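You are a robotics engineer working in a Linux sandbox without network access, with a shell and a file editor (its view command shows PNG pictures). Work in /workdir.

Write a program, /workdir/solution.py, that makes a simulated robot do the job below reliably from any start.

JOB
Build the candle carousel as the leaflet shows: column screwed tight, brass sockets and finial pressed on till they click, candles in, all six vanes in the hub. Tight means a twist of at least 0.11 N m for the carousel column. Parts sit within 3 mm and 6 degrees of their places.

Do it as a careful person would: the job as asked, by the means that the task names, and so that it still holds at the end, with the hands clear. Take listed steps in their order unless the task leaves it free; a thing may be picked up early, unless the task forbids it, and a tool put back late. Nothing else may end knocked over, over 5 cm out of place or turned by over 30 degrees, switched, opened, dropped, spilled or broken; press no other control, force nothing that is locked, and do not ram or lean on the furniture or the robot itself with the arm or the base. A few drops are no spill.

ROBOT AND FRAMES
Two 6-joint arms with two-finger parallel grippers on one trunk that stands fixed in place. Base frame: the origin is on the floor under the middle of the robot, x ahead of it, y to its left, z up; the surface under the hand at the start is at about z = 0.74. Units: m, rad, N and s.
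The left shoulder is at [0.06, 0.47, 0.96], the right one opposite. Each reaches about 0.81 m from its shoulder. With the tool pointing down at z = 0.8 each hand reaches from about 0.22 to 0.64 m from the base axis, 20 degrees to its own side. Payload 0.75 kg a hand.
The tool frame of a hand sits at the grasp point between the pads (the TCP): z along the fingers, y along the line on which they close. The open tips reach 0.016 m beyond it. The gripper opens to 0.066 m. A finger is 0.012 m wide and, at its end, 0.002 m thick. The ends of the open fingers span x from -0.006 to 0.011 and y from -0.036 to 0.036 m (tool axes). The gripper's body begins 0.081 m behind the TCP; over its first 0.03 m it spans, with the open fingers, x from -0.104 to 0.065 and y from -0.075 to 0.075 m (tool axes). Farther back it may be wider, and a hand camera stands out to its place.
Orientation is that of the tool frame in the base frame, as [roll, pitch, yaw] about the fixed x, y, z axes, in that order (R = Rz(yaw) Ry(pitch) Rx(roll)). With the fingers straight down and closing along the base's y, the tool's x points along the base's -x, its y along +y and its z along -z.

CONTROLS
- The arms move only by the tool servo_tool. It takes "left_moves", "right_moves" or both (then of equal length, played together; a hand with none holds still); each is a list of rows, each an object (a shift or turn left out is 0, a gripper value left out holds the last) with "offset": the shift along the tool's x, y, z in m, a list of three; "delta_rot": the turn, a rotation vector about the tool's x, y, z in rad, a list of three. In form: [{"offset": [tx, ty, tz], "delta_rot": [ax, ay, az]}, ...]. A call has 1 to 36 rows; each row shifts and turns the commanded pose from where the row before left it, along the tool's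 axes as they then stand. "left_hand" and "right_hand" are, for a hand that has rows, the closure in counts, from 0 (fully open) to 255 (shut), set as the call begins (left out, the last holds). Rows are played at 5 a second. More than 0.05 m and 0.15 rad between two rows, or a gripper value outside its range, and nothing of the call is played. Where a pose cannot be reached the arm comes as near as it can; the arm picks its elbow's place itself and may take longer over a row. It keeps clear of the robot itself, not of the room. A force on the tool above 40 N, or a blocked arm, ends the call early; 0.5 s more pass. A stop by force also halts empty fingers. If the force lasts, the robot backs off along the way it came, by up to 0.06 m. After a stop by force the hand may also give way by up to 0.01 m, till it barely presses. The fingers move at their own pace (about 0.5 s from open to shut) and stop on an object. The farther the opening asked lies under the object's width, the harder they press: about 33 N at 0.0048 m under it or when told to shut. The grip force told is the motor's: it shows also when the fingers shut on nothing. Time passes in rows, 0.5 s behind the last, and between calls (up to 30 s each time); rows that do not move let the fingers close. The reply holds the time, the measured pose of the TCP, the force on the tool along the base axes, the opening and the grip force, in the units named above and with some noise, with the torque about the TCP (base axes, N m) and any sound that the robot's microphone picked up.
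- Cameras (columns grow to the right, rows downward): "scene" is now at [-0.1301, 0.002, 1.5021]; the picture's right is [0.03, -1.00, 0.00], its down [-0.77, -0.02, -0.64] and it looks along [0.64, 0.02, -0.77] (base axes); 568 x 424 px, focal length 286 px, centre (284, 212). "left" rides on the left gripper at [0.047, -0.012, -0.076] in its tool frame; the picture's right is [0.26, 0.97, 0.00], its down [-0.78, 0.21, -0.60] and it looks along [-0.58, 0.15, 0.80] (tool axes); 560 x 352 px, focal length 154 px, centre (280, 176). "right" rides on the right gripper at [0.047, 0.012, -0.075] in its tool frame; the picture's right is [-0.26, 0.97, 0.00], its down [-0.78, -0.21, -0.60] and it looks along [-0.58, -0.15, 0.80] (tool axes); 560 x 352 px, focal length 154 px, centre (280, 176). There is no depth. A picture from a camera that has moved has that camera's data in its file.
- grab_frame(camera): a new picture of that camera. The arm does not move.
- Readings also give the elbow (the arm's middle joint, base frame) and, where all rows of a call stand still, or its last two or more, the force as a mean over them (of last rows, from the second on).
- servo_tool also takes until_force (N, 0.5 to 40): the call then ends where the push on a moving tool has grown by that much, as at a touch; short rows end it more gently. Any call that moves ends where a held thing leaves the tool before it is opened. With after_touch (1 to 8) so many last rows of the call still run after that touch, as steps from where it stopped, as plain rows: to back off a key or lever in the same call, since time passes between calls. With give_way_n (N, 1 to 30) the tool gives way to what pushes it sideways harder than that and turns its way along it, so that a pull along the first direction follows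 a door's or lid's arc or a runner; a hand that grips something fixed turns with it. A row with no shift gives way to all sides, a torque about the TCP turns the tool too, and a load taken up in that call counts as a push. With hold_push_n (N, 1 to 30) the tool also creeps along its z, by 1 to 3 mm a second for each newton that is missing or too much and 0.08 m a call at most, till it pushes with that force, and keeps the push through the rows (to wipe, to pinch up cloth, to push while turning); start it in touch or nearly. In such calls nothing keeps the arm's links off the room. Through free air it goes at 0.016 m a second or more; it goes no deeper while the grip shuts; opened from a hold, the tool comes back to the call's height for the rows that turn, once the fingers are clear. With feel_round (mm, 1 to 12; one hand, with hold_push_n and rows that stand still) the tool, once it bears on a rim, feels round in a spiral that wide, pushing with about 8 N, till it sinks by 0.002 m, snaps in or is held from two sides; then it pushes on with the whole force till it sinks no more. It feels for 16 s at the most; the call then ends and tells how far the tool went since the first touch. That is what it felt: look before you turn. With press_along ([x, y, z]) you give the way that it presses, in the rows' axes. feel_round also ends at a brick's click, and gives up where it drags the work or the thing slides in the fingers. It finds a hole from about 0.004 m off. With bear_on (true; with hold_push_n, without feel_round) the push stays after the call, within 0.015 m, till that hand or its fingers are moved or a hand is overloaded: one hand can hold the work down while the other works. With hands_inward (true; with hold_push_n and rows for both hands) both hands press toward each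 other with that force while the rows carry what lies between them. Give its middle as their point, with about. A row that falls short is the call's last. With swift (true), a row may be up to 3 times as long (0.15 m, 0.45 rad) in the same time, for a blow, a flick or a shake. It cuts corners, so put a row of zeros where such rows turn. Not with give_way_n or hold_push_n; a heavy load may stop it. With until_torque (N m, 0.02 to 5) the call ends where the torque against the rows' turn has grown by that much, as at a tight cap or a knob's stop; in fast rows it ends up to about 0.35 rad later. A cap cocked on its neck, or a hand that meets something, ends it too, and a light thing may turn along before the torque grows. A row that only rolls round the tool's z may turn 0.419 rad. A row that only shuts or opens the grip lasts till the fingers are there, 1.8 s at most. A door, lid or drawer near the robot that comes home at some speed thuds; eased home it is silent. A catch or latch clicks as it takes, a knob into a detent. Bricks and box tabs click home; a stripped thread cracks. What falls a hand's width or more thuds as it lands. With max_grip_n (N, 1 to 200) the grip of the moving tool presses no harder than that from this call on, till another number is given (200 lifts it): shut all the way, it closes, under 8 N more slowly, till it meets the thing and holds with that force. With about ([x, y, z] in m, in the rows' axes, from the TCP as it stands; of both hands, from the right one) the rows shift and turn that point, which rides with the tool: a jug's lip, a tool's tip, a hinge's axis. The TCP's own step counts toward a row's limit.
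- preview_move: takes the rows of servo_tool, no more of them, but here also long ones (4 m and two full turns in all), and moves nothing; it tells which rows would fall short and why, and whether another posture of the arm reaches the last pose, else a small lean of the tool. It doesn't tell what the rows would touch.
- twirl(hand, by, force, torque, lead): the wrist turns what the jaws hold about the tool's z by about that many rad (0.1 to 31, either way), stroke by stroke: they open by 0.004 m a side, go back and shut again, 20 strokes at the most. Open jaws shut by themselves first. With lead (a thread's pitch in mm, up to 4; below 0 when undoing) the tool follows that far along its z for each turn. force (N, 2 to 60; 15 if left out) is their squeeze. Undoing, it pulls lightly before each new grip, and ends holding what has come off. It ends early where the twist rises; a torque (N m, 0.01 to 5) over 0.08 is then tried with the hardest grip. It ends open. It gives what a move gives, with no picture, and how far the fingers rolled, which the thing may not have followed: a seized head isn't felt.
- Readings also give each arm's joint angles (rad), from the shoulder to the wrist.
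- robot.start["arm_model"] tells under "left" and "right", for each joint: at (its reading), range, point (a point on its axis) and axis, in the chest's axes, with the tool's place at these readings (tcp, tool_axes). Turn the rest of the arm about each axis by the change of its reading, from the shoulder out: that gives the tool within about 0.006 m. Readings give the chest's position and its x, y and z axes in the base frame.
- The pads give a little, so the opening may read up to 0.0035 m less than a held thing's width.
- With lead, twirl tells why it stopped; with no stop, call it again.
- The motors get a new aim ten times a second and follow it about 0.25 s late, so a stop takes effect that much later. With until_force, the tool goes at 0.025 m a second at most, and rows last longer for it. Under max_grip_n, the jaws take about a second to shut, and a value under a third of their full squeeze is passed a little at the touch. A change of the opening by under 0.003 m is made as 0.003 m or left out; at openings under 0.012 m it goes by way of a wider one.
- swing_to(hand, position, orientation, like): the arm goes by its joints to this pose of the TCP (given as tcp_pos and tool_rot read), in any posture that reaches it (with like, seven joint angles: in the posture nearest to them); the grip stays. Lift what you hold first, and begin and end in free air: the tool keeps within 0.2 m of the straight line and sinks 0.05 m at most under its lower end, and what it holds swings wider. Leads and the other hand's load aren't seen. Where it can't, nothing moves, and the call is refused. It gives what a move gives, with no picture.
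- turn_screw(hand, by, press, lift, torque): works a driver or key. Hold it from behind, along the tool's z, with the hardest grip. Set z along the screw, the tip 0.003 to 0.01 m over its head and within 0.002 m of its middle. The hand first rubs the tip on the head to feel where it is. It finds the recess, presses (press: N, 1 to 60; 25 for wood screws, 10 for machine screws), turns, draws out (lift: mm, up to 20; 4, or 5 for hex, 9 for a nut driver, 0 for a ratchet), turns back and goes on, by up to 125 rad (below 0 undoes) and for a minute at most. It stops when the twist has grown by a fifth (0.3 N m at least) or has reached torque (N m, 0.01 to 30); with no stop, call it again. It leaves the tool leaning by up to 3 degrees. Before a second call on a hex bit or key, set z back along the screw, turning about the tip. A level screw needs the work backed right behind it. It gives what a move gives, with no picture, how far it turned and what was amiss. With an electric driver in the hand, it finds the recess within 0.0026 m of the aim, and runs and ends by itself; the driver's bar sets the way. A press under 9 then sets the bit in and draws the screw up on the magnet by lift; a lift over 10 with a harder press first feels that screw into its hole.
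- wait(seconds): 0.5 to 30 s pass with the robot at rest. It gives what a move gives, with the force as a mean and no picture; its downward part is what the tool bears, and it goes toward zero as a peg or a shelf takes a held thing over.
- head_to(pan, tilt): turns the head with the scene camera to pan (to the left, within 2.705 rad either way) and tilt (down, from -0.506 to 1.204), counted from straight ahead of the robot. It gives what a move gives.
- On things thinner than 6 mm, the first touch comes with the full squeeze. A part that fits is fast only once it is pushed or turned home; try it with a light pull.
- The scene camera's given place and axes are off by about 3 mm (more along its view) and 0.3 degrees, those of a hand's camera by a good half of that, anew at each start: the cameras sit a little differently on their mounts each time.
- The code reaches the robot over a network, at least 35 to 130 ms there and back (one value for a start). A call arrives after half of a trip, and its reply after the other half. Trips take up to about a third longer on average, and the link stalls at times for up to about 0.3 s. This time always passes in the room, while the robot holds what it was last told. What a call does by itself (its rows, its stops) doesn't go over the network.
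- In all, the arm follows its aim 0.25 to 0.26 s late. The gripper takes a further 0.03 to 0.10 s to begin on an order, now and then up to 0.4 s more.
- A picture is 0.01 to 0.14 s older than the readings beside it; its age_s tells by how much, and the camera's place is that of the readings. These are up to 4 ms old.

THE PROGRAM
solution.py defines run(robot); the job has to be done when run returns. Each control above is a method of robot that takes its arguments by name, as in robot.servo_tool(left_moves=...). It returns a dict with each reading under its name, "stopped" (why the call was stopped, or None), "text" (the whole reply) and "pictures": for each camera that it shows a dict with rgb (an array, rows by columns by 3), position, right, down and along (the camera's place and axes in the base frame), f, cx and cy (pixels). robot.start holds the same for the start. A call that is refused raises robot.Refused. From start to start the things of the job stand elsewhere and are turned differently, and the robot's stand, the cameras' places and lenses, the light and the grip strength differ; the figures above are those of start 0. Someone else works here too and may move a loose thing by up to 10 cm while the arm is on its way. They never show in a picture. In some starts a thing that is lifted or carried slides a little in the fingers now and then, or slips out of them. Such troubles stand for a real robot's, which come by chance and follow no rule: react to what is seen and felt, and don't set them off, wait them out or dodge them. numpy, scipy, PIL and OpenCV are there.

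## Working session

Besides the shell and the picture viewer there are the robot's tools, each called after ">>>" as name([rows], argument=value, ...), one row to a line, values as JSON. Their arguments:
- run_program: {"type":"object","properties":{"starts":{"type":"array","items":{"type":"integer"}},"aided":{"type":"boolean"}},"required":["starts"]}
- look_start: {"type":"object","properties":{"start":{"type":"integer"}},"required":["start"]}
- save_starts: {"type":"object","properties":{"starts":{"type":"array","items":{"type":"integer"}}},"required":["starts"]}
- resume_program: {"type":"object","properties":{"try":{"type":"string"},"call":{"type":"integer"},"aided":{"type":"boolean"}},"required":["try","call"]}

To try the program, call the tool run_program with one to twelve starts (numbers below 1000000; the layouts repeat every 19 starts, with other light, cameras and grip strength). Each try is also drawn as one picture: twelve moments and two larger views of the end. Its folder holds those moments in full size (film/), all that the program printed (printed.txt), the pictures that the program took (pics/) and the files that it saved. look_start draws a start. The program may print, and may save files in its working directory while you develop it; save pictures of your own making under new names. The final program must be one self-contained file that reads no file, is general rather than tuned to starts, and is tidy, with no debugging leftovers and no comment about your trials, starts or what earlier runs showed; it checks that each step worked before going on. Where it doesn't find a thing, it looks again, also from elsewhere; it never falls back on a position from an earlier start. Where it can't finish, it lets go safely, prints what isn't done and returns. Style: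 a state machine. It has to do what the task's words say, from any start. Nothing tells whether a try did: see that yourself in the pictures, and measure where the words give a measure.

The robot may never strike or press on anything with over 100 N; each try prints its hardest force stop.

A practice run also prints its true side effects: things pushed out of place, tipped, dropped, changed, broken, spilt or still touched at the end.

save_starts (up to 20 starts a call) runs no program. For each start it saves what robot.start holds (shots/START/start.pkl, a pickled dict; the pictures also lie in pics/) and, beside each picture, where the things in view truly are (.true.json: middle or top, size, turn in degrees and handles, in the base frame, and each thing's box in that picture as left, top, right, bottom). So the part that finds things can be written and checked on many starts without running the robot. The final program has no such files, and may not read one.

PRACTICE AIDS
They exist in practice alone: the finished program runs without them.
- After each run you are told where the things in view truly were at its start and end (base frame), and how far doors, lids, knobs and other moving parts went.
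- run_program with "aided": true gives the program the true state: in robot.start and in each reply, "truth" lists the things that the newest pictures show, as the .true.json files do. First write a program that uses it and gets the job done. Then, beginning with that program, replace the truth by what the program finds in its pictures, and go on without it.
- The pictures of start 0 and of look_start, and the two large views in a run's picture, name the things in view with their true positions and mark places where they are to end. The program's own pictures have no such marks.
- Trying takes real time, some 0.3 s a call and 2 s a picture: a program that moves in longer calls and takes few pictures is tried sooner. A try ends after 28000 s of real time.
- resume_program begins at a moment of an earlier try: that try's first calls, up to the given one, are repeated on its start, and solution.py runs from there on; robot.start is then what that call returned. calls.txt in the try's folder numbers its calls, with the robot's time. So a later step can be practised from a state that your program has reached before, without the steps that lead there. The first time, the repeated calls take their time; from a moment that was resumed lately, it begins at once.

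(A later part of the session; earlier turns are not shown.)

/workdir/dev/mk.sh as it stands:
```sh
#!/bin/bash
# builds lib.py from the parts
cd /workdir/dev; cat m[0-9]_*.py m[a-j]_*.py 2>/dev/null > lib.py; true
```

```bash
cd /workdir; ls; ls dev; cat dev/build.sh; cat dev/sol.sh; wc -l dev/m*.py
```

```text
dev
mont.py
pics
runs
shots
solution.py
start0
up.py
v
__pycache__
ba.py
bak
base.py
build.sh
data
dry.sh
ds.py
dv.py
e1.py
e2.py
e3.py
e4.py
e5.py
e6.py
e7.py
ed.py
fc.py
final.py
go.sh
hooks.py
lg.sh
lib.py
m1_kin.py
m2_cal.py
m3_shape.py
m4_world.py
m5_parts.py
m6_arm.py
m7_way.py
m8_find.py
m9_plan.py
ma_bench.py
mb_job.py
mk.sh
mk6.py
mkcal.py
mon.sh
old
old.py
p1.py
p10.py
p2.py
p3.py
p4.py
p5.py
p6.py
p7.py
p8.py
p9.py
pk.py
plot.py
rec.py
rp.py
s1.py
sheet.py
sol.sh
st.py
t1.py
t2.py
t3.py
t4.py
t5.py
t6.py
t_042.py
t_K.py
t_a.py
t_audit.py
t_brush.py
t_c1.py
t_c2.py
t_c3.py
t_cal.py
t_cal2.py
t_cal3.py
t_cal4.py
t_cal5.py
t_cal6.py
t_col.py
t_col2.py
t_col3.py
t_col4.py
t_col5.py
t_det0.py
t_det1.py
t_dim1.py
t_dim2.py
t_dim3.py
t_dim4.py
t_dim5.py
t_end.py
t_err.py
t_ev.py
t_fing.py
t_fit.py
t_fric.py
t_grip.py
t_hard.py
t_held.py
t_hit.py
t_ik.py
t_lag.py
t_leaf.py
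t_lev.py
t_map.py
t_mat.py
t_mount.py
t_ortho.py
t_plan.py
t_route.py
t_route2.py
t_scene0.py
t_scene1.py
t_servo.py
t_servo10.py
t_servo11.py
t_servo12.py
t_servo13.py
t_servo2.py
t_servo3.py
t_servo4.py
t_servo5.py
t_servo6.py
t_servo7.py
t_servo8.py
t_servo9.py
t_site.py
t_stat.py
t_steps.py
t_x.py
tr.py
v.py
vv.py
x1.py
#!/bin/bash
# builds the self-contained program as /workdir/dev/final.py
cd /workdir/dev; ./mk.sh; grep -v '#dev$' lib.py > final.py; python3 -c "import final" && python3 -m pyflakes final.py 2>/dev/null; wc final.py; grep -nE "\b(log|note|checkpoint|truth|mm|deg)\(" final.py | grep -v "self.note\|def note"
#!/bin/bash
# sol.sh [checkpoint|-] [max troubles] [stop expr]: installs a dev solution with a frozen copy of the library
cd /workdir/dev; ./mk.sh; python3 -c "import lib" || exit 1
P=None; [ -n "$1" ] && [ "$1" != "-" ] && P="'$1'"
cat > /workdir/solution.py <<EOT
import sys; sys.path.insert(0,'/workdir/dev')
from hooks import *
count=[0]; G.skip=[$SKIP]
def stop(B,name):
    count[0]+=name in('recover','seek')
    return count[0]>${2:-3} or (${3:-False})
def run(robot): start(robot,$P,stop)
EOT
   215 dev/m1_kin.py
   179 dev/m2_cal.py
   275 dev/m3_shape.py
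    44 dev/m4_world.py
   112 dev/m5_parts.py
   231 dev/m6_arm.py
   158 dev/m7_way.py
   326 dev/m8_find.py
   226 dev/m9_plan.py
   234 dev/ma_bench.py
   591 dev/mb_job.py
    12 dev/mk6.py
     9 dev/mkcal.py
  2612 total
```

```bash
cd /workdir/dev; ./build.sh; sed -n 1,300p mb_job.py
```

```text
  2554  16134 135399 final.py
1232:        r, g, b = (np.log(rgb + 10) - 0.3 * np.log(280 - rgb)).transpose(2, 0, 1)

# ---------------------------------------------------------------- building

class Fitting:
    """How a part goes home (mm): its leading point's height in its own frame, how far above its
    seat it first meets its host and comes to rest, and from how far off it still finds its way.
    A part that clicks has a ledge, at this height, for the fingertips to press on."""

    def __init__(self, lead, touch, rest, capture, ledge=0):
        self.lead, self.touch, self.rest, self.capture = lead / 1000 * EZ, touch / 1000, rest / 1000, capture / 1000
        self.ledge, self.clicks = ledge / 1000, ledge > 0


FITTING = {'column': Fitting(0, 11.5, 5, 1.3), 'socket': Fitting(0, 6.2, 0, 1.3, ledge=10.3),
           'candle': Fitting(0, 14.6, 0, 1.1), 'hub': Fitting(0, 40.3, 0, 1.8),
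           'vane': Fitting(-13, 13, 0, 1.1), 'finial': Fitting(0, 10.3, 0, 1.2, ledge=21)}


def likeliest(capture, vague, misses):
    """Where about its mark a hole is best tried for, given the places where it was not."""
    step = 0.00025
    grid = (np.moveaxis(np.indices((65, 65)), 0, -1) - 32) * step
    odds = (1 + np.sum((grid @ np.linalg.inv(0.0007 ** 2 * np.eye(2) + np.outer(vague, vague))) * grid, -1) / 3) ** -2.5
    for miss in misses:
        odds *= 1 - 0.9 / (1 + (norm(grid - miss) / capture) ** 6)
    return grid.reshape(-1, 2)[ndimage.gaussian_filter(odds, 0.6 * capture / step).argmax()]


class Builder:
    """The state machine. Each state is a method that gives the next state."""

    HOVER = 0.004

    def __init__(self, robot):
        self.rng = np.random.default_rng(0)
        self.body = Body(robot, self.rng)
        self.bench, self.planner = Bench(self.body, self.rng), Planner(self.body.rig, self.body.gripper, self.rng)
        self.model, self.sited, self.tight, self.doubt = None, False, False, False
        self.part = self.slot = self.leg = self.arm = self.stand = self.last_seen = None
        self.ghost, self.cleared, self.views, self.misses = [], [], [], []
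        self.moved, self.seated, self.unseen = set(), {}, np.zeros(3)
        self.searches, self.jams, self.attempts = 0, 0, collections.Counter()

    def run(self, state=None):
        state = state or self.survey
        for step in itertools.count():
            checkpoint(self, state)  #dev
            self.attempts[state.__name__] += 1
            if self.attempts[state.__name__] > 18 or step > 900:
                state = self.finish
            try:
                state = state()
            except (Trouble, self.body.robot.Refused, ArithmeticError, LookupError, ValueError, cv2.error) as trouble:
                print(f'{state.__name__}: {trouble}')
                log('TROUBLE', trouble, '' if isinstance(trouble, Trouble) else __import__('traceback').format_exc())  #dev
                state = None if state == self.finish else self.recover
            if state is None:
                break
        undone = [] if self.tight else ['column']
        undone += [slot.kind for slot in self.bench.parts[2:] if slot not in self.bench.built or not self.seated.get(slot)]
        print('Not done or not sure: ' + ', '.join(undone) if undone else 'The carousel is built.')

    def progress(self):
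        self.attempts.clear()
        return self.choose

    def again(self, reason, times):
        """Whether to try once more for a reason; not after so many times in a row."""
        self.attempts[reason] += 1
        return self.attempts[reason] % (times + 1) > 0

    # ---- deciding

    def survey(self):
        for arm in self.body.arms.values():
            arm.resync()
            arm.follow(arm.sweep(arm.goal, self.body.waiting_posture(arm)), opening=0.03)
        self.bench.survey()
        return self.choose

    def seek(self):
        """Look for missing parts: first where one was last seen, then all over the table."""
        self.searches += 1
        if self.last_seen is not None and self.searches < 3:
            self.bench.seek(self.last_seen, 0.06 + 0.06 * self.searches, 5)
        else:
            self.bench.seek(self.bench.mat.T[:3, 3], 1.0, 12)
        return self.finish if self.bench.missing() and self.searches > 5 else self.choose

    def choose_site(self):
        """Pick a place on the mat for the foot where one arm reaches all round the carousel."""
        bench = self.bench
        places = apply(bench.mat.T, box(np.linspace(-0.085, 0.075, 17), np.arange(-0.21, 0.021, 0.01), (0,)))

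        def distances(thing):
            return cKDTree(apply(thing.T, thing.shape.skin)[:, :2]).query(places[:, :2])[0]

        places = places[np.min([distances(thing) for thing in bench.fixtures], 0) > 0.1]
        loose = np.array([thing.middle for thing in bench.loose])
        crowd = sum(np.clip(((0.18 if thing.kind == 'vane' else 0.135) - distances(thing)) / 0.035, 0, 1) for thing in bench.loose)
        options = []
        for arm in self.body.arms.values():
            away = (places - arm.chain.shoulder)[:, :2]
            far = np.clip((norm((loose - arm.chain.shoulder)[:, :2]) - 0.58) / 0.08, 0, 1).sum()
            cost = (np.maximum(norm(away) - 0.49, 0) / 0.03) ** 2 + crowd + 0.7 * far + 3 * norm(places - bench.foot.T[:3, 3])
            options += zip(cost, shift(places) @ turn(2, np.arctan2(away[:, 1], away[:, 0])))
        space = Space(self.body.gripper, bench.mat, bench.fixtures)
        for _, T in sorted(options, key=lambda option: option[0]):
            if self.planner.plan(bench.foot, T, space):
                log('site', mm(apply(inv(bench.mat.T), T[:3, 3])), [round(norm((T[:3, 3] - a.chain.shoulder)[:2]), 3) for a in self.body.arms.values()])  #dev
                self.model = carousel(T)
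                return self.choose
        raise Trouble('the foot is out of reach')

    def room_to_be(self):
        """The room around the part in hand, with the carousel as it will stand when its turn comes."""
        return Space(self.body.gripper, self.bench.mat, self.bench.things(self.part) + self.ghost)

    def plan(self, favour=None, rough=False):
        here = self.bench.space(self.part)
        self.leg = self.planner.plan(self.part, self.slot.T, here, self.room_to_be() if self.ghost else None, favour)
        if rough and self.leg is None:
            self.leg = self.planner.rough_plan(self.part, here, favour)
        if self.leg:
            self.arm = self.body.arms[self.leg.hand]
        log('plan', self.part.kind, 'aside' if self.ghost else '', describe(self))  #dev
        return self.leg is not None

    def in_the_way(self, part):
        """Sets up the moving of a part if the carousel would cover it or keep the hand from it."""
        centre = self.model[0].T[:3, 3]
        rank = sum(norm(other.middle - centre) < norm(part.middle - centre) for other in self.bench.loose if other.kind == part.kind)
        self.part, self.slot = part, [slot for slot in self.model if slot.kind == part.kind][rank]
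        self.ghost = self.model[:self.model.index(self.slot)]
        distance = norm((apply(part.T, part.shape.skin) - centre)[:, :2]).min()
        if distance < 0.1 or distance > 0.3 or part in self.moved:
            return distance < 0.1
        spaces = [Space(self.body.gripper, self.bench.mat, self.bench.fixtures + ghost) for ghost in (self.ghost, [])]
        with_it = self.planner.plan(part, self.slot.T, spaces[0])
        without = with_it and with_it.cost > 3 and self.planner.plan(part, self.slot.T, spaces[1])
        return not with_it or bool(without) and with_it.cost > without.cost + 3

    def clear_site(self):
        """Set aside what is in the way, then bring the foot to its site."""
        for part in self.bench.loose:
            if part not in self.cleared:
                if not self.in_the_way(part):
                    self.cleared.append(part)
                elif self.plan(rough=True):
                    return self.approach
        self.part, self.slot, self.ghost = self.bench.foot, self.model[0], []
        return self.approach if self.plan() else self.choose_site

    def unchecked(self):
        return [slot for slot in self.bench.parts[2:] if slot in self.bench.built and slot not in self.seated]

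    def choose(self):
        """Decide what comes next in the leaflet's order."""
        bench = self.bench
        slots = bench.free_slots()
        parts = [part for part in bench.loose if slots and part.kind == slots[0].kind]
        self.tight &= bench.parts[1] in bench.built
        self.seated = {slot: sure for slot, sure in self.seated.items() if slot in bench.built}
        if self.unchecked() and not self.doubt:
            return self.review
        if self.doubt or self.tight and not slots:
            return self.inspect
        if bench.missing() and (self.searches < 3 or not parts):
            return self.seek
        if not self.sited:
            return self.clear_site if self.model else self.choose_site
        if not self.tight and bench.parts[1] in bench.built:
            return self.screw
        near = min((arm.chain.shoulder for arm in self.body.arms.values()), key=lambda p: norm(p - bench.foot.middle))
        slots = sorted((slot for slot in slots if slot.kind == slots[0].kind), key=lambda slot: -norm(slot.middle - near))
        parts.sort(key=lambda part: (part is not self.part) * norm(part.middle - bench.foot.middle))
        self.ghost = []
        for rough, self.slot, self.part in itertools.product((False, True), slots[:2], parts):
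            if self.plan(rough=rough):
                return self.approach
        raise Trouble(f'no way to take a {self.slot.kind}')

    # ---- taking

    def approach(self):
        """Look at the part from close by, and plan its grip anew on what is seen."""
        bench, arm, part, before = self.bench, self.arm, self.part, self.part.T @ self.leg.grip
        space = bench.space()
        marks = apply(before, Gripper.TIP + box(*[(-0.012, 0.012)] * 2, (-0.005,)))
        self.views = self.body.look_from(arm, glances(arm, space, before @ shift(0, 0, -0.03), marks, 3, self.rng), space)
        if not self.views:
            raise Trouble('no room to look at it')
        if not bench.refit(part, self.views):
            return self.lose(part.middle)
        if not self.plan(before, rough=part is not bench.foot):
            return self.choose
        move = inv(before) @ part.T @ self.leg.grip
        alike_ = self.arm is arm and norm(move[:3, 3]) < 0.025 and norm(rotvec(move)) < 0.7
        return self.grasp if alike_ or self.attempts['approach'] % 3 == 0 else self.approach

    def lose(self, place):
        """The part is not where it was thought to be."""
        self.last_seen, self.searches = place, 0
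        if self.part is self.bench.foot:
            self.bench.built[:1], self.doubt = [self.part], True
        elif self.part in self.bench.loose:
            self.bench.loose.remove(self.part)
        return self.choose

    def grasp(self):
        bench, arm, part, leg = self.bench, self.arm, self.part, self.leg
        tool = part.T @ leg.grip
        self.body.travel(arm, arm.chain.inverse(tool @ shift(0, 0, -Planner.BACK)), bench.space(), opening=leg.opening)
        arm.ease(tool @ shift(0, 0, -0.02), tool @ shift(0, 0, -0.008))
        view = arm.look()
        fit = refine(part.shape, part.T, self.views + [view], bench.around(part), reach=(2, 1.5, 1.2), spread=(0.002, 0.015))
        own = refine(part.shape, fit.T, [view], bench.around(part), reach=(1.5,), spread=(1e-4, 0.002))
        log('close', round(fit.score, 2), round(own.score, 2), change(part.T, fit.T, part.shape))  #dev
        note('close', [view], [(part.shape, fit.T)])  #dev
        if own.score < 0.3 and own.seen > 15 and self.again('unclear', 1):
            arm.glide(tool @ shift(0, 0, -Planner.BACK))
            return self.approach
        miss = arm.settle(fit.T @ leg.grip, within=(0.001, 0.001, 0.025), tries=7)
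        if norm(miss[:3]) > 0.0025 and self.again('missed', 2):
            log('MISSED', mm(miss[:3]), arm.force)  #dev
            self.back_off()
            return self.approach
        off = inv(arm.T) @ fit.T @ leg.grip
        arm.rest(6, opening=0, max_grip_n=HANDLING[part.kind].squeeze)
        log('shut', mm(miss[:3]), 'width', mm(arm.opening), mm(leg.width))  #dev
        if arm.empty or not (leg.rough or -0.004 < arm.opening - leg.width < 0.0015):
            raise Trouble(f'the fingers did not close on the {part.kind} as meant')
        arm.load = part.shape, shift(apply(off, Gripper.TIP) * [1, 0, 1]) @ turn(1, rotvec(off)[1]) @ shift(-Gripper.TIP) @ inv(leg.grip)
        arm.pace, arm.heard, self.misses, self.unseen = HANDLING[part.kind].pace, '', [], np.zeros(3)
        (bench.built if part is bench.foot else bench.loose).remove(part)
        return self.lift

    def lift(self):
        """Draw the gripped part up, by steps if it may stand in a hole. If it sticks, let go to take it anew."""
        arm, part, start, heavy = self.arm, self.part, self.arm.T, self.part is self.bench.foot
        most, stuck = 7.5 + 3 * heavy + 2 * self.jams, False
        for drawn in shift(0, 0, np.array([0.005, 0.011, 0.018] if part.kind in RACK_PLACES else [])) @ start:
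            with contextlib.suppress(Trouble):
                arm.settle(drawn, arm.load[1][:3, 3], (0.001, 0.0025, 0.02), tries=3)
            stuck = -arm.force[2] > most or arm.T[2, 3] < drawn[2, 3] - 0.006
            if stuck:
                break
        else:
            arm.glide(shift(0, 0, HANDLING[part.kind].rise) @ start, 0.008, rest=2)
        log('lift', mm(arm.T[:3, 3] - start[:3, 3]), arm.force)  #dev
        if not arm.empty and (stuck or -arm.force[2] > most):
            log('JAM')  #dev
            self.jams += 1
            arm.glide(start, 0.008, rest=2)
            self.let_go()
            self.leave()
            return self.approach
        self.check_grip(arm.look())
        return self.mount if self.leg.final and not heavy else self.set_down

    def check_grip(self, view, least=0.0):
        """Follow any sliding of the held part between the fingers, beyond a least distance. Gives its turn."""
        arm, shape, held = self.arm, self.arm.load[0], shift(-self.unseen) @ self.arm.load[1]
        if arm.empty:
            raise Trouble(f'the {self.part.kind} has left the fingers')
        lens = copy.copy(view)
        lens.T, lens.hiders = arm.seat, []
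        fit = find_held(shape, held, lens, -arm.T[2, :3])
        log('held', round(fit.score, 2), round(fit.seen), change(held, fit.T, shape), 'w', mm(arm.opening), truth(Thing(self.part.kind, arm.T @ fit.T)))  #dev
        note('held', [lens], [(shape, fit.T), (shape, held)])  #dev
        if fit.score < 0.35 or norm(apply(fit.T, shape.corners) - apply(held, shape.corners)).max() < least:
            return 0.0
        arm.load = shape, shift(self.unseen) @ fit.T
        return norm(rotvec(fit.T @ inv(held)))

    def check_depth(self, point, too_high):
        """A point of the held part has touched down too high by reckoning. The camera is least sure
        of how far off the part is, so it is taken to lie farther along the line of sight."""
        arm, (shape, held) = self.arm, self.arm.load
        ray = unit((point - arm.seat[:3, 3]) * [1, 0, 1])
        rise = arm.T[2, :3] @ ray
        slide = -too_high * rise / (rise ** 2 + 0.15) * ray
        self.unseen, arm.load = self.unseen + slide, (shape, shift(slide) @ held)
        log('depth', mm(too_high), mm(self.unseen))  #dev

    # ---- putting

    def let_go(self):
        arm = self.arm
        arm.nudge(np.zeros(6), rest=1)
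        T = arm.T @ arm.load[1]
        arm.rest(4, opening=self.leg.opening, max_grip_n=200)
        arm.load = None
        return T

    def back_off(self):
        self.arm.glide(self.arm.T @ shift(0, 0, -Planner.BACK), 0.01)

    def leave(self):
        (self.bench.built if self.part is self.bench.foot else self.bench.loose).insert(0, self.part)
```

```bash
cd /workdir/dev; sed -n 301,600p mb_job.py
```

```text
        self.back_off()

    def set_down(self):
        """Put the held part on the mat: where it was planned, else wherever there is room."""
        bench, arm, part, leg = self.bench, self.arm, self.part, self.leg
        space = bench.space()
        target = None if leg.target is None else self.planner.target(part.kind, arm, leg, space, leg.target[None])
        if target is None and part is not bench.foot:
            target = self.planner.spot(part, arm, leg, self.room_to_be())
        if target is None:
            target = part.T
        self.body.travel(arm, arm.chain.inverse(shift(0, 0, HANDLING[part.kind].rise) @ target @ inv(arm.load[1])), space, rest=2)
        self.check_grip(arm.look())
        tool = target @ inv(arm.load[1])
        arm.ease(shift(0, 0, 0.011) @ tool, shift(0, 0, 0.004) @ tool)
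        arm.settle(shift(0, 0, 0.003) @ tool, within=(0.004, 0.002, 0.025), tries=4)
        end = arm.sink(Gripper.TIP, apply(tool, Gripper.TIP)[2] - 0.0005)
        log('down', mm(end - apply(tool, Gripper.TIP)))  #dev
        part.place = shift(*(self.let_go()[:2, 3] - target[:2, 3]), 0) @ target
        self.moved.add(part)
        self.leave()
        if part is bench.foot:
            self.sited = leg.target is not None
            return self.progress()
        return self.progress() if self.ghost and not leg.rough else self.choose

    def aim(self, space):
        """The pose in which the held part is to be mounted: in its slot, else in another free one. None if there is none."""
        bench, order = self.bench, self.slot.shape.order or 48
        for self.slot in [self.slot] + [slot for slot in bench.parts if slot.kind == self.slot.kind]:
            if self.slot in bench.built or self.slot.host not in bench.built:
                continue
            goal = self.planner.target(self.slot.kind, self.arm, self.leg, space, self.slot.T @ turn(2, 2 * np.pi * np.arange(order) / order))
            if goal is not None:
                return goal
        return None

    def mount(self):
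        """Find the held part's place by sight, then feel for it."""
        bench, arm, fitting = self.bench, self.arm, FITTING[self.slot.kind]
        space, rise = bench.space(), shift(0, 0, HANDLING[self.slot.kind].rise)
        goal = self.aim(space)
        if goal is None or self.attempts['mount'] % 4 == 0:
            self.leg.target = None
            return self.set_down
        marks = apply(goal, fitting.lead + fitting.touch * EZ + ring(0.009, 0, 6))
        views = self.body.look_from(arm, glances(arm, space, rise @ goal @ inv(arm.load[1]), marks, 3, self.rng), space)
        if not views:
            raise Trouble('no room to look at its place')
        self.check_grip(views[-1])
        if not bench.refit_built(self.slot.host, views) or bench.shows(self.slot, views):
            bench.refind_carousel()
            return self.mount
        if norm(apply(goal, self.slot.shape.middle) - self.slot.middle) > 0.012:
            return self.mount
        goal = alike(self.slot.T, goal, self.slot.shape.order)
        self.body.travel(arm, arm.chain.inverse(rise @ goal @ inv(arm.load[1])), bench.space())
        if self.feel_for(goal):
            return self.release
        arm.glide(shift(0, 0, rise[2, 3] - fitting.touch - self.HOVER) @ arm.T, 0.01)
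        return self.mount

    def feel_for(self, goal):
        """Lower the held part at one likely spot after another till it goes in; false if it has not."""
        arm, slot, fitting = self.arm, self.slot, FITTING[self.slot.kind]
        vague = np.cross(arm.T[:3, 1], EZ)[:2] * (0.0005 + 0.012 * norm(apply(arm.load[1], fitting.lead) - Gripper.TIP))
        arm.ease(shift(0, 0, fitting.touch + 0.008) @ goal @ inv(arm.load[1]))
        for _ in range(3 if fitting.clicks else 5):
            point, mark = apply(arm.load[1], fitting.lead), apply(goal, fitting.lead) + fitting.touch * EZ
            misses = [apply(tool, point)[:2] for tried, tool in self.misses if tried is slot]
            aim, way = np.r_[likeliest(fitting.capture, vague, misses), fitting.touch], arm.rates(point)[:3, 1]
            arm.settle(shift(aim + self.HOVER * way / way[2]) @ goal @ inv(arm.load[1]), point)
            reached = arm.sink(point, mark[2] - 0.0045, self.HOVER + 0.0025) - mark
            log('peck', mm(aim[:2]), mm(reached), 'tool', mm(reached * [1, 1, 0] @ arm.T[:3, :3]))  #dev
            if (self.press_home if slot.kind == 'socket' else self.slide_home)(shift(*reached[:2], 0) @ goal):
                return True
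            self.misses.append((slot, shift(-mark) @ arm.T))
            arm.lift(apply(arm.load[1], fitting.lead), mark[2] + max(reached[2], 0) + self.HOVER)
            arm.anchor()
            view = arm.look()
            if self.check_grip(view, 0.0012) > 0.07:
                break
            point = apply(arm.load[1], fitting.lead)
            too_high = apply(self.misses[-1][1], point)[2]
            if slot.kind != 'socket' and abs(too_high) < 0.004:
                self.check_depth(point, too_high)
            if slot.kind == 'vane':
                self.bench.follow_spin(slot.host, view)
                goal = slot.T
        return False

    def slide_home(self, goal):
        """Take a part that has been lowered on to its seat; false if it has not found its way."""
        arm, fitting = self.arm, FITTING[self.slot.kind]
        tool, point, seat = goal @ inv(arm.load[1]), apply(arm.load[1], fitting.lead), apply(goal, fitting.lead)[2]
        height = apply(arm.T, point)[2] - seat
        if height > fitting.touch - 0.003:
            return False
        while height > fitting.rest + 0.007:
            level = max(height - 0.008, fitting.rest + 0.004)
            arm.settle(shift(0, 0, level) @ tool, point, (0.001, 0.002, 0.03), tries=2)
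            height = apply(arm.T, point)[2] - seat
            log('slide', mm(level), mm(apply(arm.T, point) - apply(tool, point)), arm.force)  #dev
            if height > level + 0.005:
                break
        height = arm.sink(point, seat + fitting.rest - 0.001)[2] - seat
        log('sunk', mm(height), arm.force)  #dev
        return fitting.clicks or height < fitting.touch - 0.005

    def press_home(self, goal):
        """Let the fingertips slide down on to a socket's flange, and press; false if it stays on top of its pin."""
        arm, (shape, held), ledge = self.arm, self.arm.load, FITTING['socket'].ledge * EZ
        arm.rest(2, max_grip_n=6)
        arm.press(apply(goal @ inv(held), Gripper.TIP) * [1, 1, 0] + apply(goal, ledge) * EZ, 30)
        if arm.heard or apply(arm.T, Gripper.TIP)[2] < apply(goal, ledge)[2] + 0.0025:
            return True
        arm.rest(4, max_grip_n=200)
        arm.load = shape, shift((Gripper.TIP - apply(held, ledge)) * EZ) @ held
        return False

    def release(self):
        slot, foot = self.slot, self.bench.foot
        self.bench.built.append(slot)
        T = self.let_go()
        if slot.kind == 'hub':
            slot.place = alike(slot.place, inv(slot.host.T) @ T, 0)
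        if self.arm.heard and FITTING[slot.kind].clicks:
            self.seated[slot], foot.place = True, shift(*(T[:2, 3] - slot.T[:2, 3]), 0) @ foot.T
        self.back_off()
        self.stand = self.arm.T
        return self.check

    def review(self):
        """Get ready to check a part that has been found on the carousel."""
        slot = self.slot = self.unchecked()[0]
        self.seated[slot], leg = False, self.planner.plan(slot, slot.T, self.bench.space(slot))
        if not (leg and leg.final):
            return self.choose
        self.leg, self.arm, self.stand = leg, self.body.arms[leg.hand], leg.target @ leg.grip @ shift(0, 0, -Planner.BACK)
        self.arm.heard = ''
        return self.check

    def check(self):
        """See that the part stays in its place with the fingers off."""
        bench, arm, slot, fitting = self.bench, self.arm, self.slot, FITTING[self.slot.kind]
        space = bench.space()
        views = self.body.look_from(arm, glances(arm, space, self.stand, apply(slot.T, slot.shape.probes[0][::6]), 2, self.rng), space)
        views = views or [arm.look()]
        if slot.kind not in ('column', 'finial'):
            bench.refit_built(slot if slot.kind == 'hub' else slot.host, views)
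        expected = shift(0, 0, fitting.rest) @ slot.T
        fit = max((refine(slot.shape, shift(0, 0, height) @ expected, views, bench.around(slot), reach=(4, 3, 2, 1.5, 1.2), spread=(0.003, 0.06))
                   for height in np.arange(0, fitting.touch - fitting.rest, 0.004)), key=lambda fit: fit.score - 5 * fit.T[2, 3])
        log('check', slot.kind, round(fit.score, 2), round(fit.seen), change(expected, fit.T, slot.shape), arm.heard, truth(slot))  #dev
        note('check', views, [(slot.shape, fit.T)])  #dev
        self.part, off = Thing(slot.kind, fit.T), fit.T[:3, 3] - expected[:3, 3]
        there = fit.score > 0.3 and norm(off[:2]) < 0.004
        pressed = not fitting.clicks or self.attempts['reseat'] > 1
        if self.seated.get(slot) or fitting.clicks and arm.heard or there and pressed and off[2] < 0.0022:
            self.seated[slot] = True
            return self.progress()
        if not there:
            bench.refind_carousel()
            if slot not in bench.built:
                return self.lose(slot.middle)
        if self.again('unseated', 3 if fitting.clicks else 2):
            return self.reseat if there else self.check
        if there and not fitting.clicks:
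            bench.built.remove(slot)
            bench.loose.append(self.part)
            return self.choose
        self.seated[slot] = False
        return self.progress()

    def reseat(self):
        """Press home a part that sits high or askew in its place."""
        arm, slot, leg, fitting = self.arm, self.slot, self.leg, FITTING[self.slot.kind]
        order, lean = slot.shape.order or 48, unit(self.part.T[:3, 2] * [1, 1, 0])
        poses = shift(self.part.T[:3, 3] - slot.T[:3, 3]) @ slot.T @ turn(2, 2 * np.pi * np.arange(order) / order)
        T = self.planner.target(slot.kind, arm, leg, self.bench.space(slot), poses, -0.3 * abs((poses @ leg.grip)[:, :3, 1] @ lean))
        if T is None:
            raise Trouble(f'no room to press the {slot.kind}')
        tool, opening = T @ leg.grip, leg.opening
        if slot.kind == 'finial':
            tool, opening = shift(0, 0, T[2, 3] + fitting.ledge + 0.003 - apply(tool, Gripper.TIP)[2]) @ tool, 0.009
        self.body.travel(arm, arm.chain.inverse(tool @ shift(0, 0, -Planner.BACK)), self.bench.space(), opening=opening)
        arm.ease(tool @ shift(0, 0, -0.02), tool @ shift(0, 0, -0.008))
        arm.settle(tool, within=(0.0006, 0.001, 0.02))
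        if slot.kind != 'finial':
            arm.rest(8, opening=0, max_grip_n=6)
        log('reseat', mm(arm.opening), abs(tool[:3, 1] @ lean), truth(slot))  #dev
        arm.press(apply(tool, Gripper.TIP), 30 if fitting.clicks else 7)
        arm.rest(4, opening=leg.opening, max_grip_n=200)
        self.back_off()
        return self.check

    # ---- screwing

    def screw(self):
        """Turn the column down from above, stroke by stroke, till the twist has risen and stays up."""
        bench, column = self.bench, self.bench.parts[1]
        arm = self.arm = min(self.body.arms.values(), key=lambda arm: norm(arm.chain.shoulder - column.middle))
        space, side = bench.space(), arm.chain.side

        def grip(height, roll):
            q = arm.chain.inverse(column.T @ hand_pose(height * EZ))
            return arm.chain.forward(np.r_[q[:5], side * roll])

        above = grip(0.215, -2.6)
        views = self.body.look_from(arm, glances(arm, space, above, apply(column.T, ring(0.012, 0.12, 6)), 3, self.rng), space)
        fit = refine(column.shape, shift(0, 0, 0.003) @ column.T, views, bench.around(column), reach=(6, 4, 3, 2, 1.5, 1.2),
                     spread=(0.004, 0.004, 0.004, 0.02, 0.02, 0.1))
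        log('column', round(fit.score, 2), change(column.T, fit.T, column.shape))  #dev
        note('column', views, [(column.shape, fit.T)])  #dev
        if fit.score < 0.35:
            bench.refind_carousel()
            return self.screw
        bench.foot.place = shift(*(fit.T[:2, 3] - column.T[:2, 3]), 0) @ bench.foot.T
        self.body.travel(arm, arm.chain.inverse(above), space, opening=0.046)
        height, twists = 0.11 + fit.T[2, 3] - column.T[2, 3], [0.03]
        arm.ease(grip(height + 0.05, -2.6), grip(height + 0.025, -2.6), grip(height + 0.003, -2.6))
        for stroke in range(9):
            arm.settle(grip(height, -2.6), np.zeros(3), (0.0007, 0.002, 0.02))
            arm.rest(6, opening=0, max_grip_n=24 if stroke < 6 else 200)
            if not 0.018 < arm.opening < 0.029:
                raise Trouble('the fingers did not close on the column')
            roll, high = -2.6, 0
            while roll < 2.79 and high < 3:
                roll = min(2.8, roll + (0.25 if high else 0.6 if stroke > 2 else 1.35))
                height = arm.T[2, 3] - column.T[2, 3]
                arm.roll(grip(height, roll), 6)
                twist = (arm.reply[arm.hand + '_wrist_torque'][2] + arm.rest()[arm.hand + '_wrist_torque'][2]) / 2
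                rise = twist - min(np.median(twists), 0.05)
                high = 3 if rise > 0.22 else high + 1 if rise > 0.13 else 0
                twists.append(twist)
            log('stroke', stroke, mm(height), mm(arm.opening), mm(arm.T[:2, 3] - column.T[:2, 3]), np.round(twists[-9:], 2))  #dev
            arm.nudge(np.zeros(6), rest=1)
            arm.rest(3, opening=0.044)
            self.tight = high == 3
            if self.tight:
                break
            height = max(0.11, height)
            arm.follow(arm.sweep(arm.goal, arm.chain.inverse(grip(height + 0.002, -2.6))))
            arm.resync()
        arm.glide(shift(0, 0, 0.1) @ arm.T, 0.015)
        bench.refind_carousel()
        return self.progress() if self.tight else self.choose

    # ---- ending

    def inspect(self):
        """See that everything is still on the carousel."""
        self.doubt, count = False, len(self.bench.built)
        self.bench.refind_carousel()
        if len(self.bench.built) < count:
            self.last_seen, self.searches = self.bench.foot.middle, 0
        return self.finish if self.tight and not self.bench.free_slots() + self.unchecked() else self.choose

    def recover(self):
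        """After a mishap: get clear, and carry on with the part if it is still held."""
        arm, self.doubt = self.body.busy, self.sited
        if arm is None or self.model is None and not self.bench.loose:
            return self.choose if self.bench.loose else self.survey
        arm.resync()
        if arm.load:
            arm.rest(5, opening=0)
            final = self.leg.final and self.part is not self.bench.foot
            arrived = final and norm(apply(arm.T, arm.load[1][:3, 3]) - self.slot.T[:3, 3]) < FITTING[self.slot.kind].touch + 0.008
            if arrived and (arm.heard or arm.empty):
                return self.release
            if not arm.empty:
                with contextlib.suppress(Trouble):
                    arm.glide(shift(0, 0, 0.6 * HANDLING[self.part.kind].rise) @ arm.T, 0.01)
                arm.rest(2, max_grip_n=HANDLING[self.part.kind].squeeze)
                return self.mount if final else self.set_down
        dropped, arm.load = arm.load, None
        arm.rest(3, opening=min(max(arm.opening, self.leg.width if dropped else 0) + 0.012, Gripper.WIDEST), max_grip_n=200)
        with contextlib.suppress(Trouble):
            arm.glide(arm.T @ shift(0, 0, -0.03), 0.01)
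        return self.lose(apply(arm.T, Gripper.TIP)) if dropped else self.choose

    def finish(self):
        """Put down what is still held, and take the hand out of the way."""
        if self.arm and self.arm.load:
            self.leg.target = None
            self.set_down()
        self.body.park(self.bench.space())


def run(robot):
    Builder(robot).run()
```

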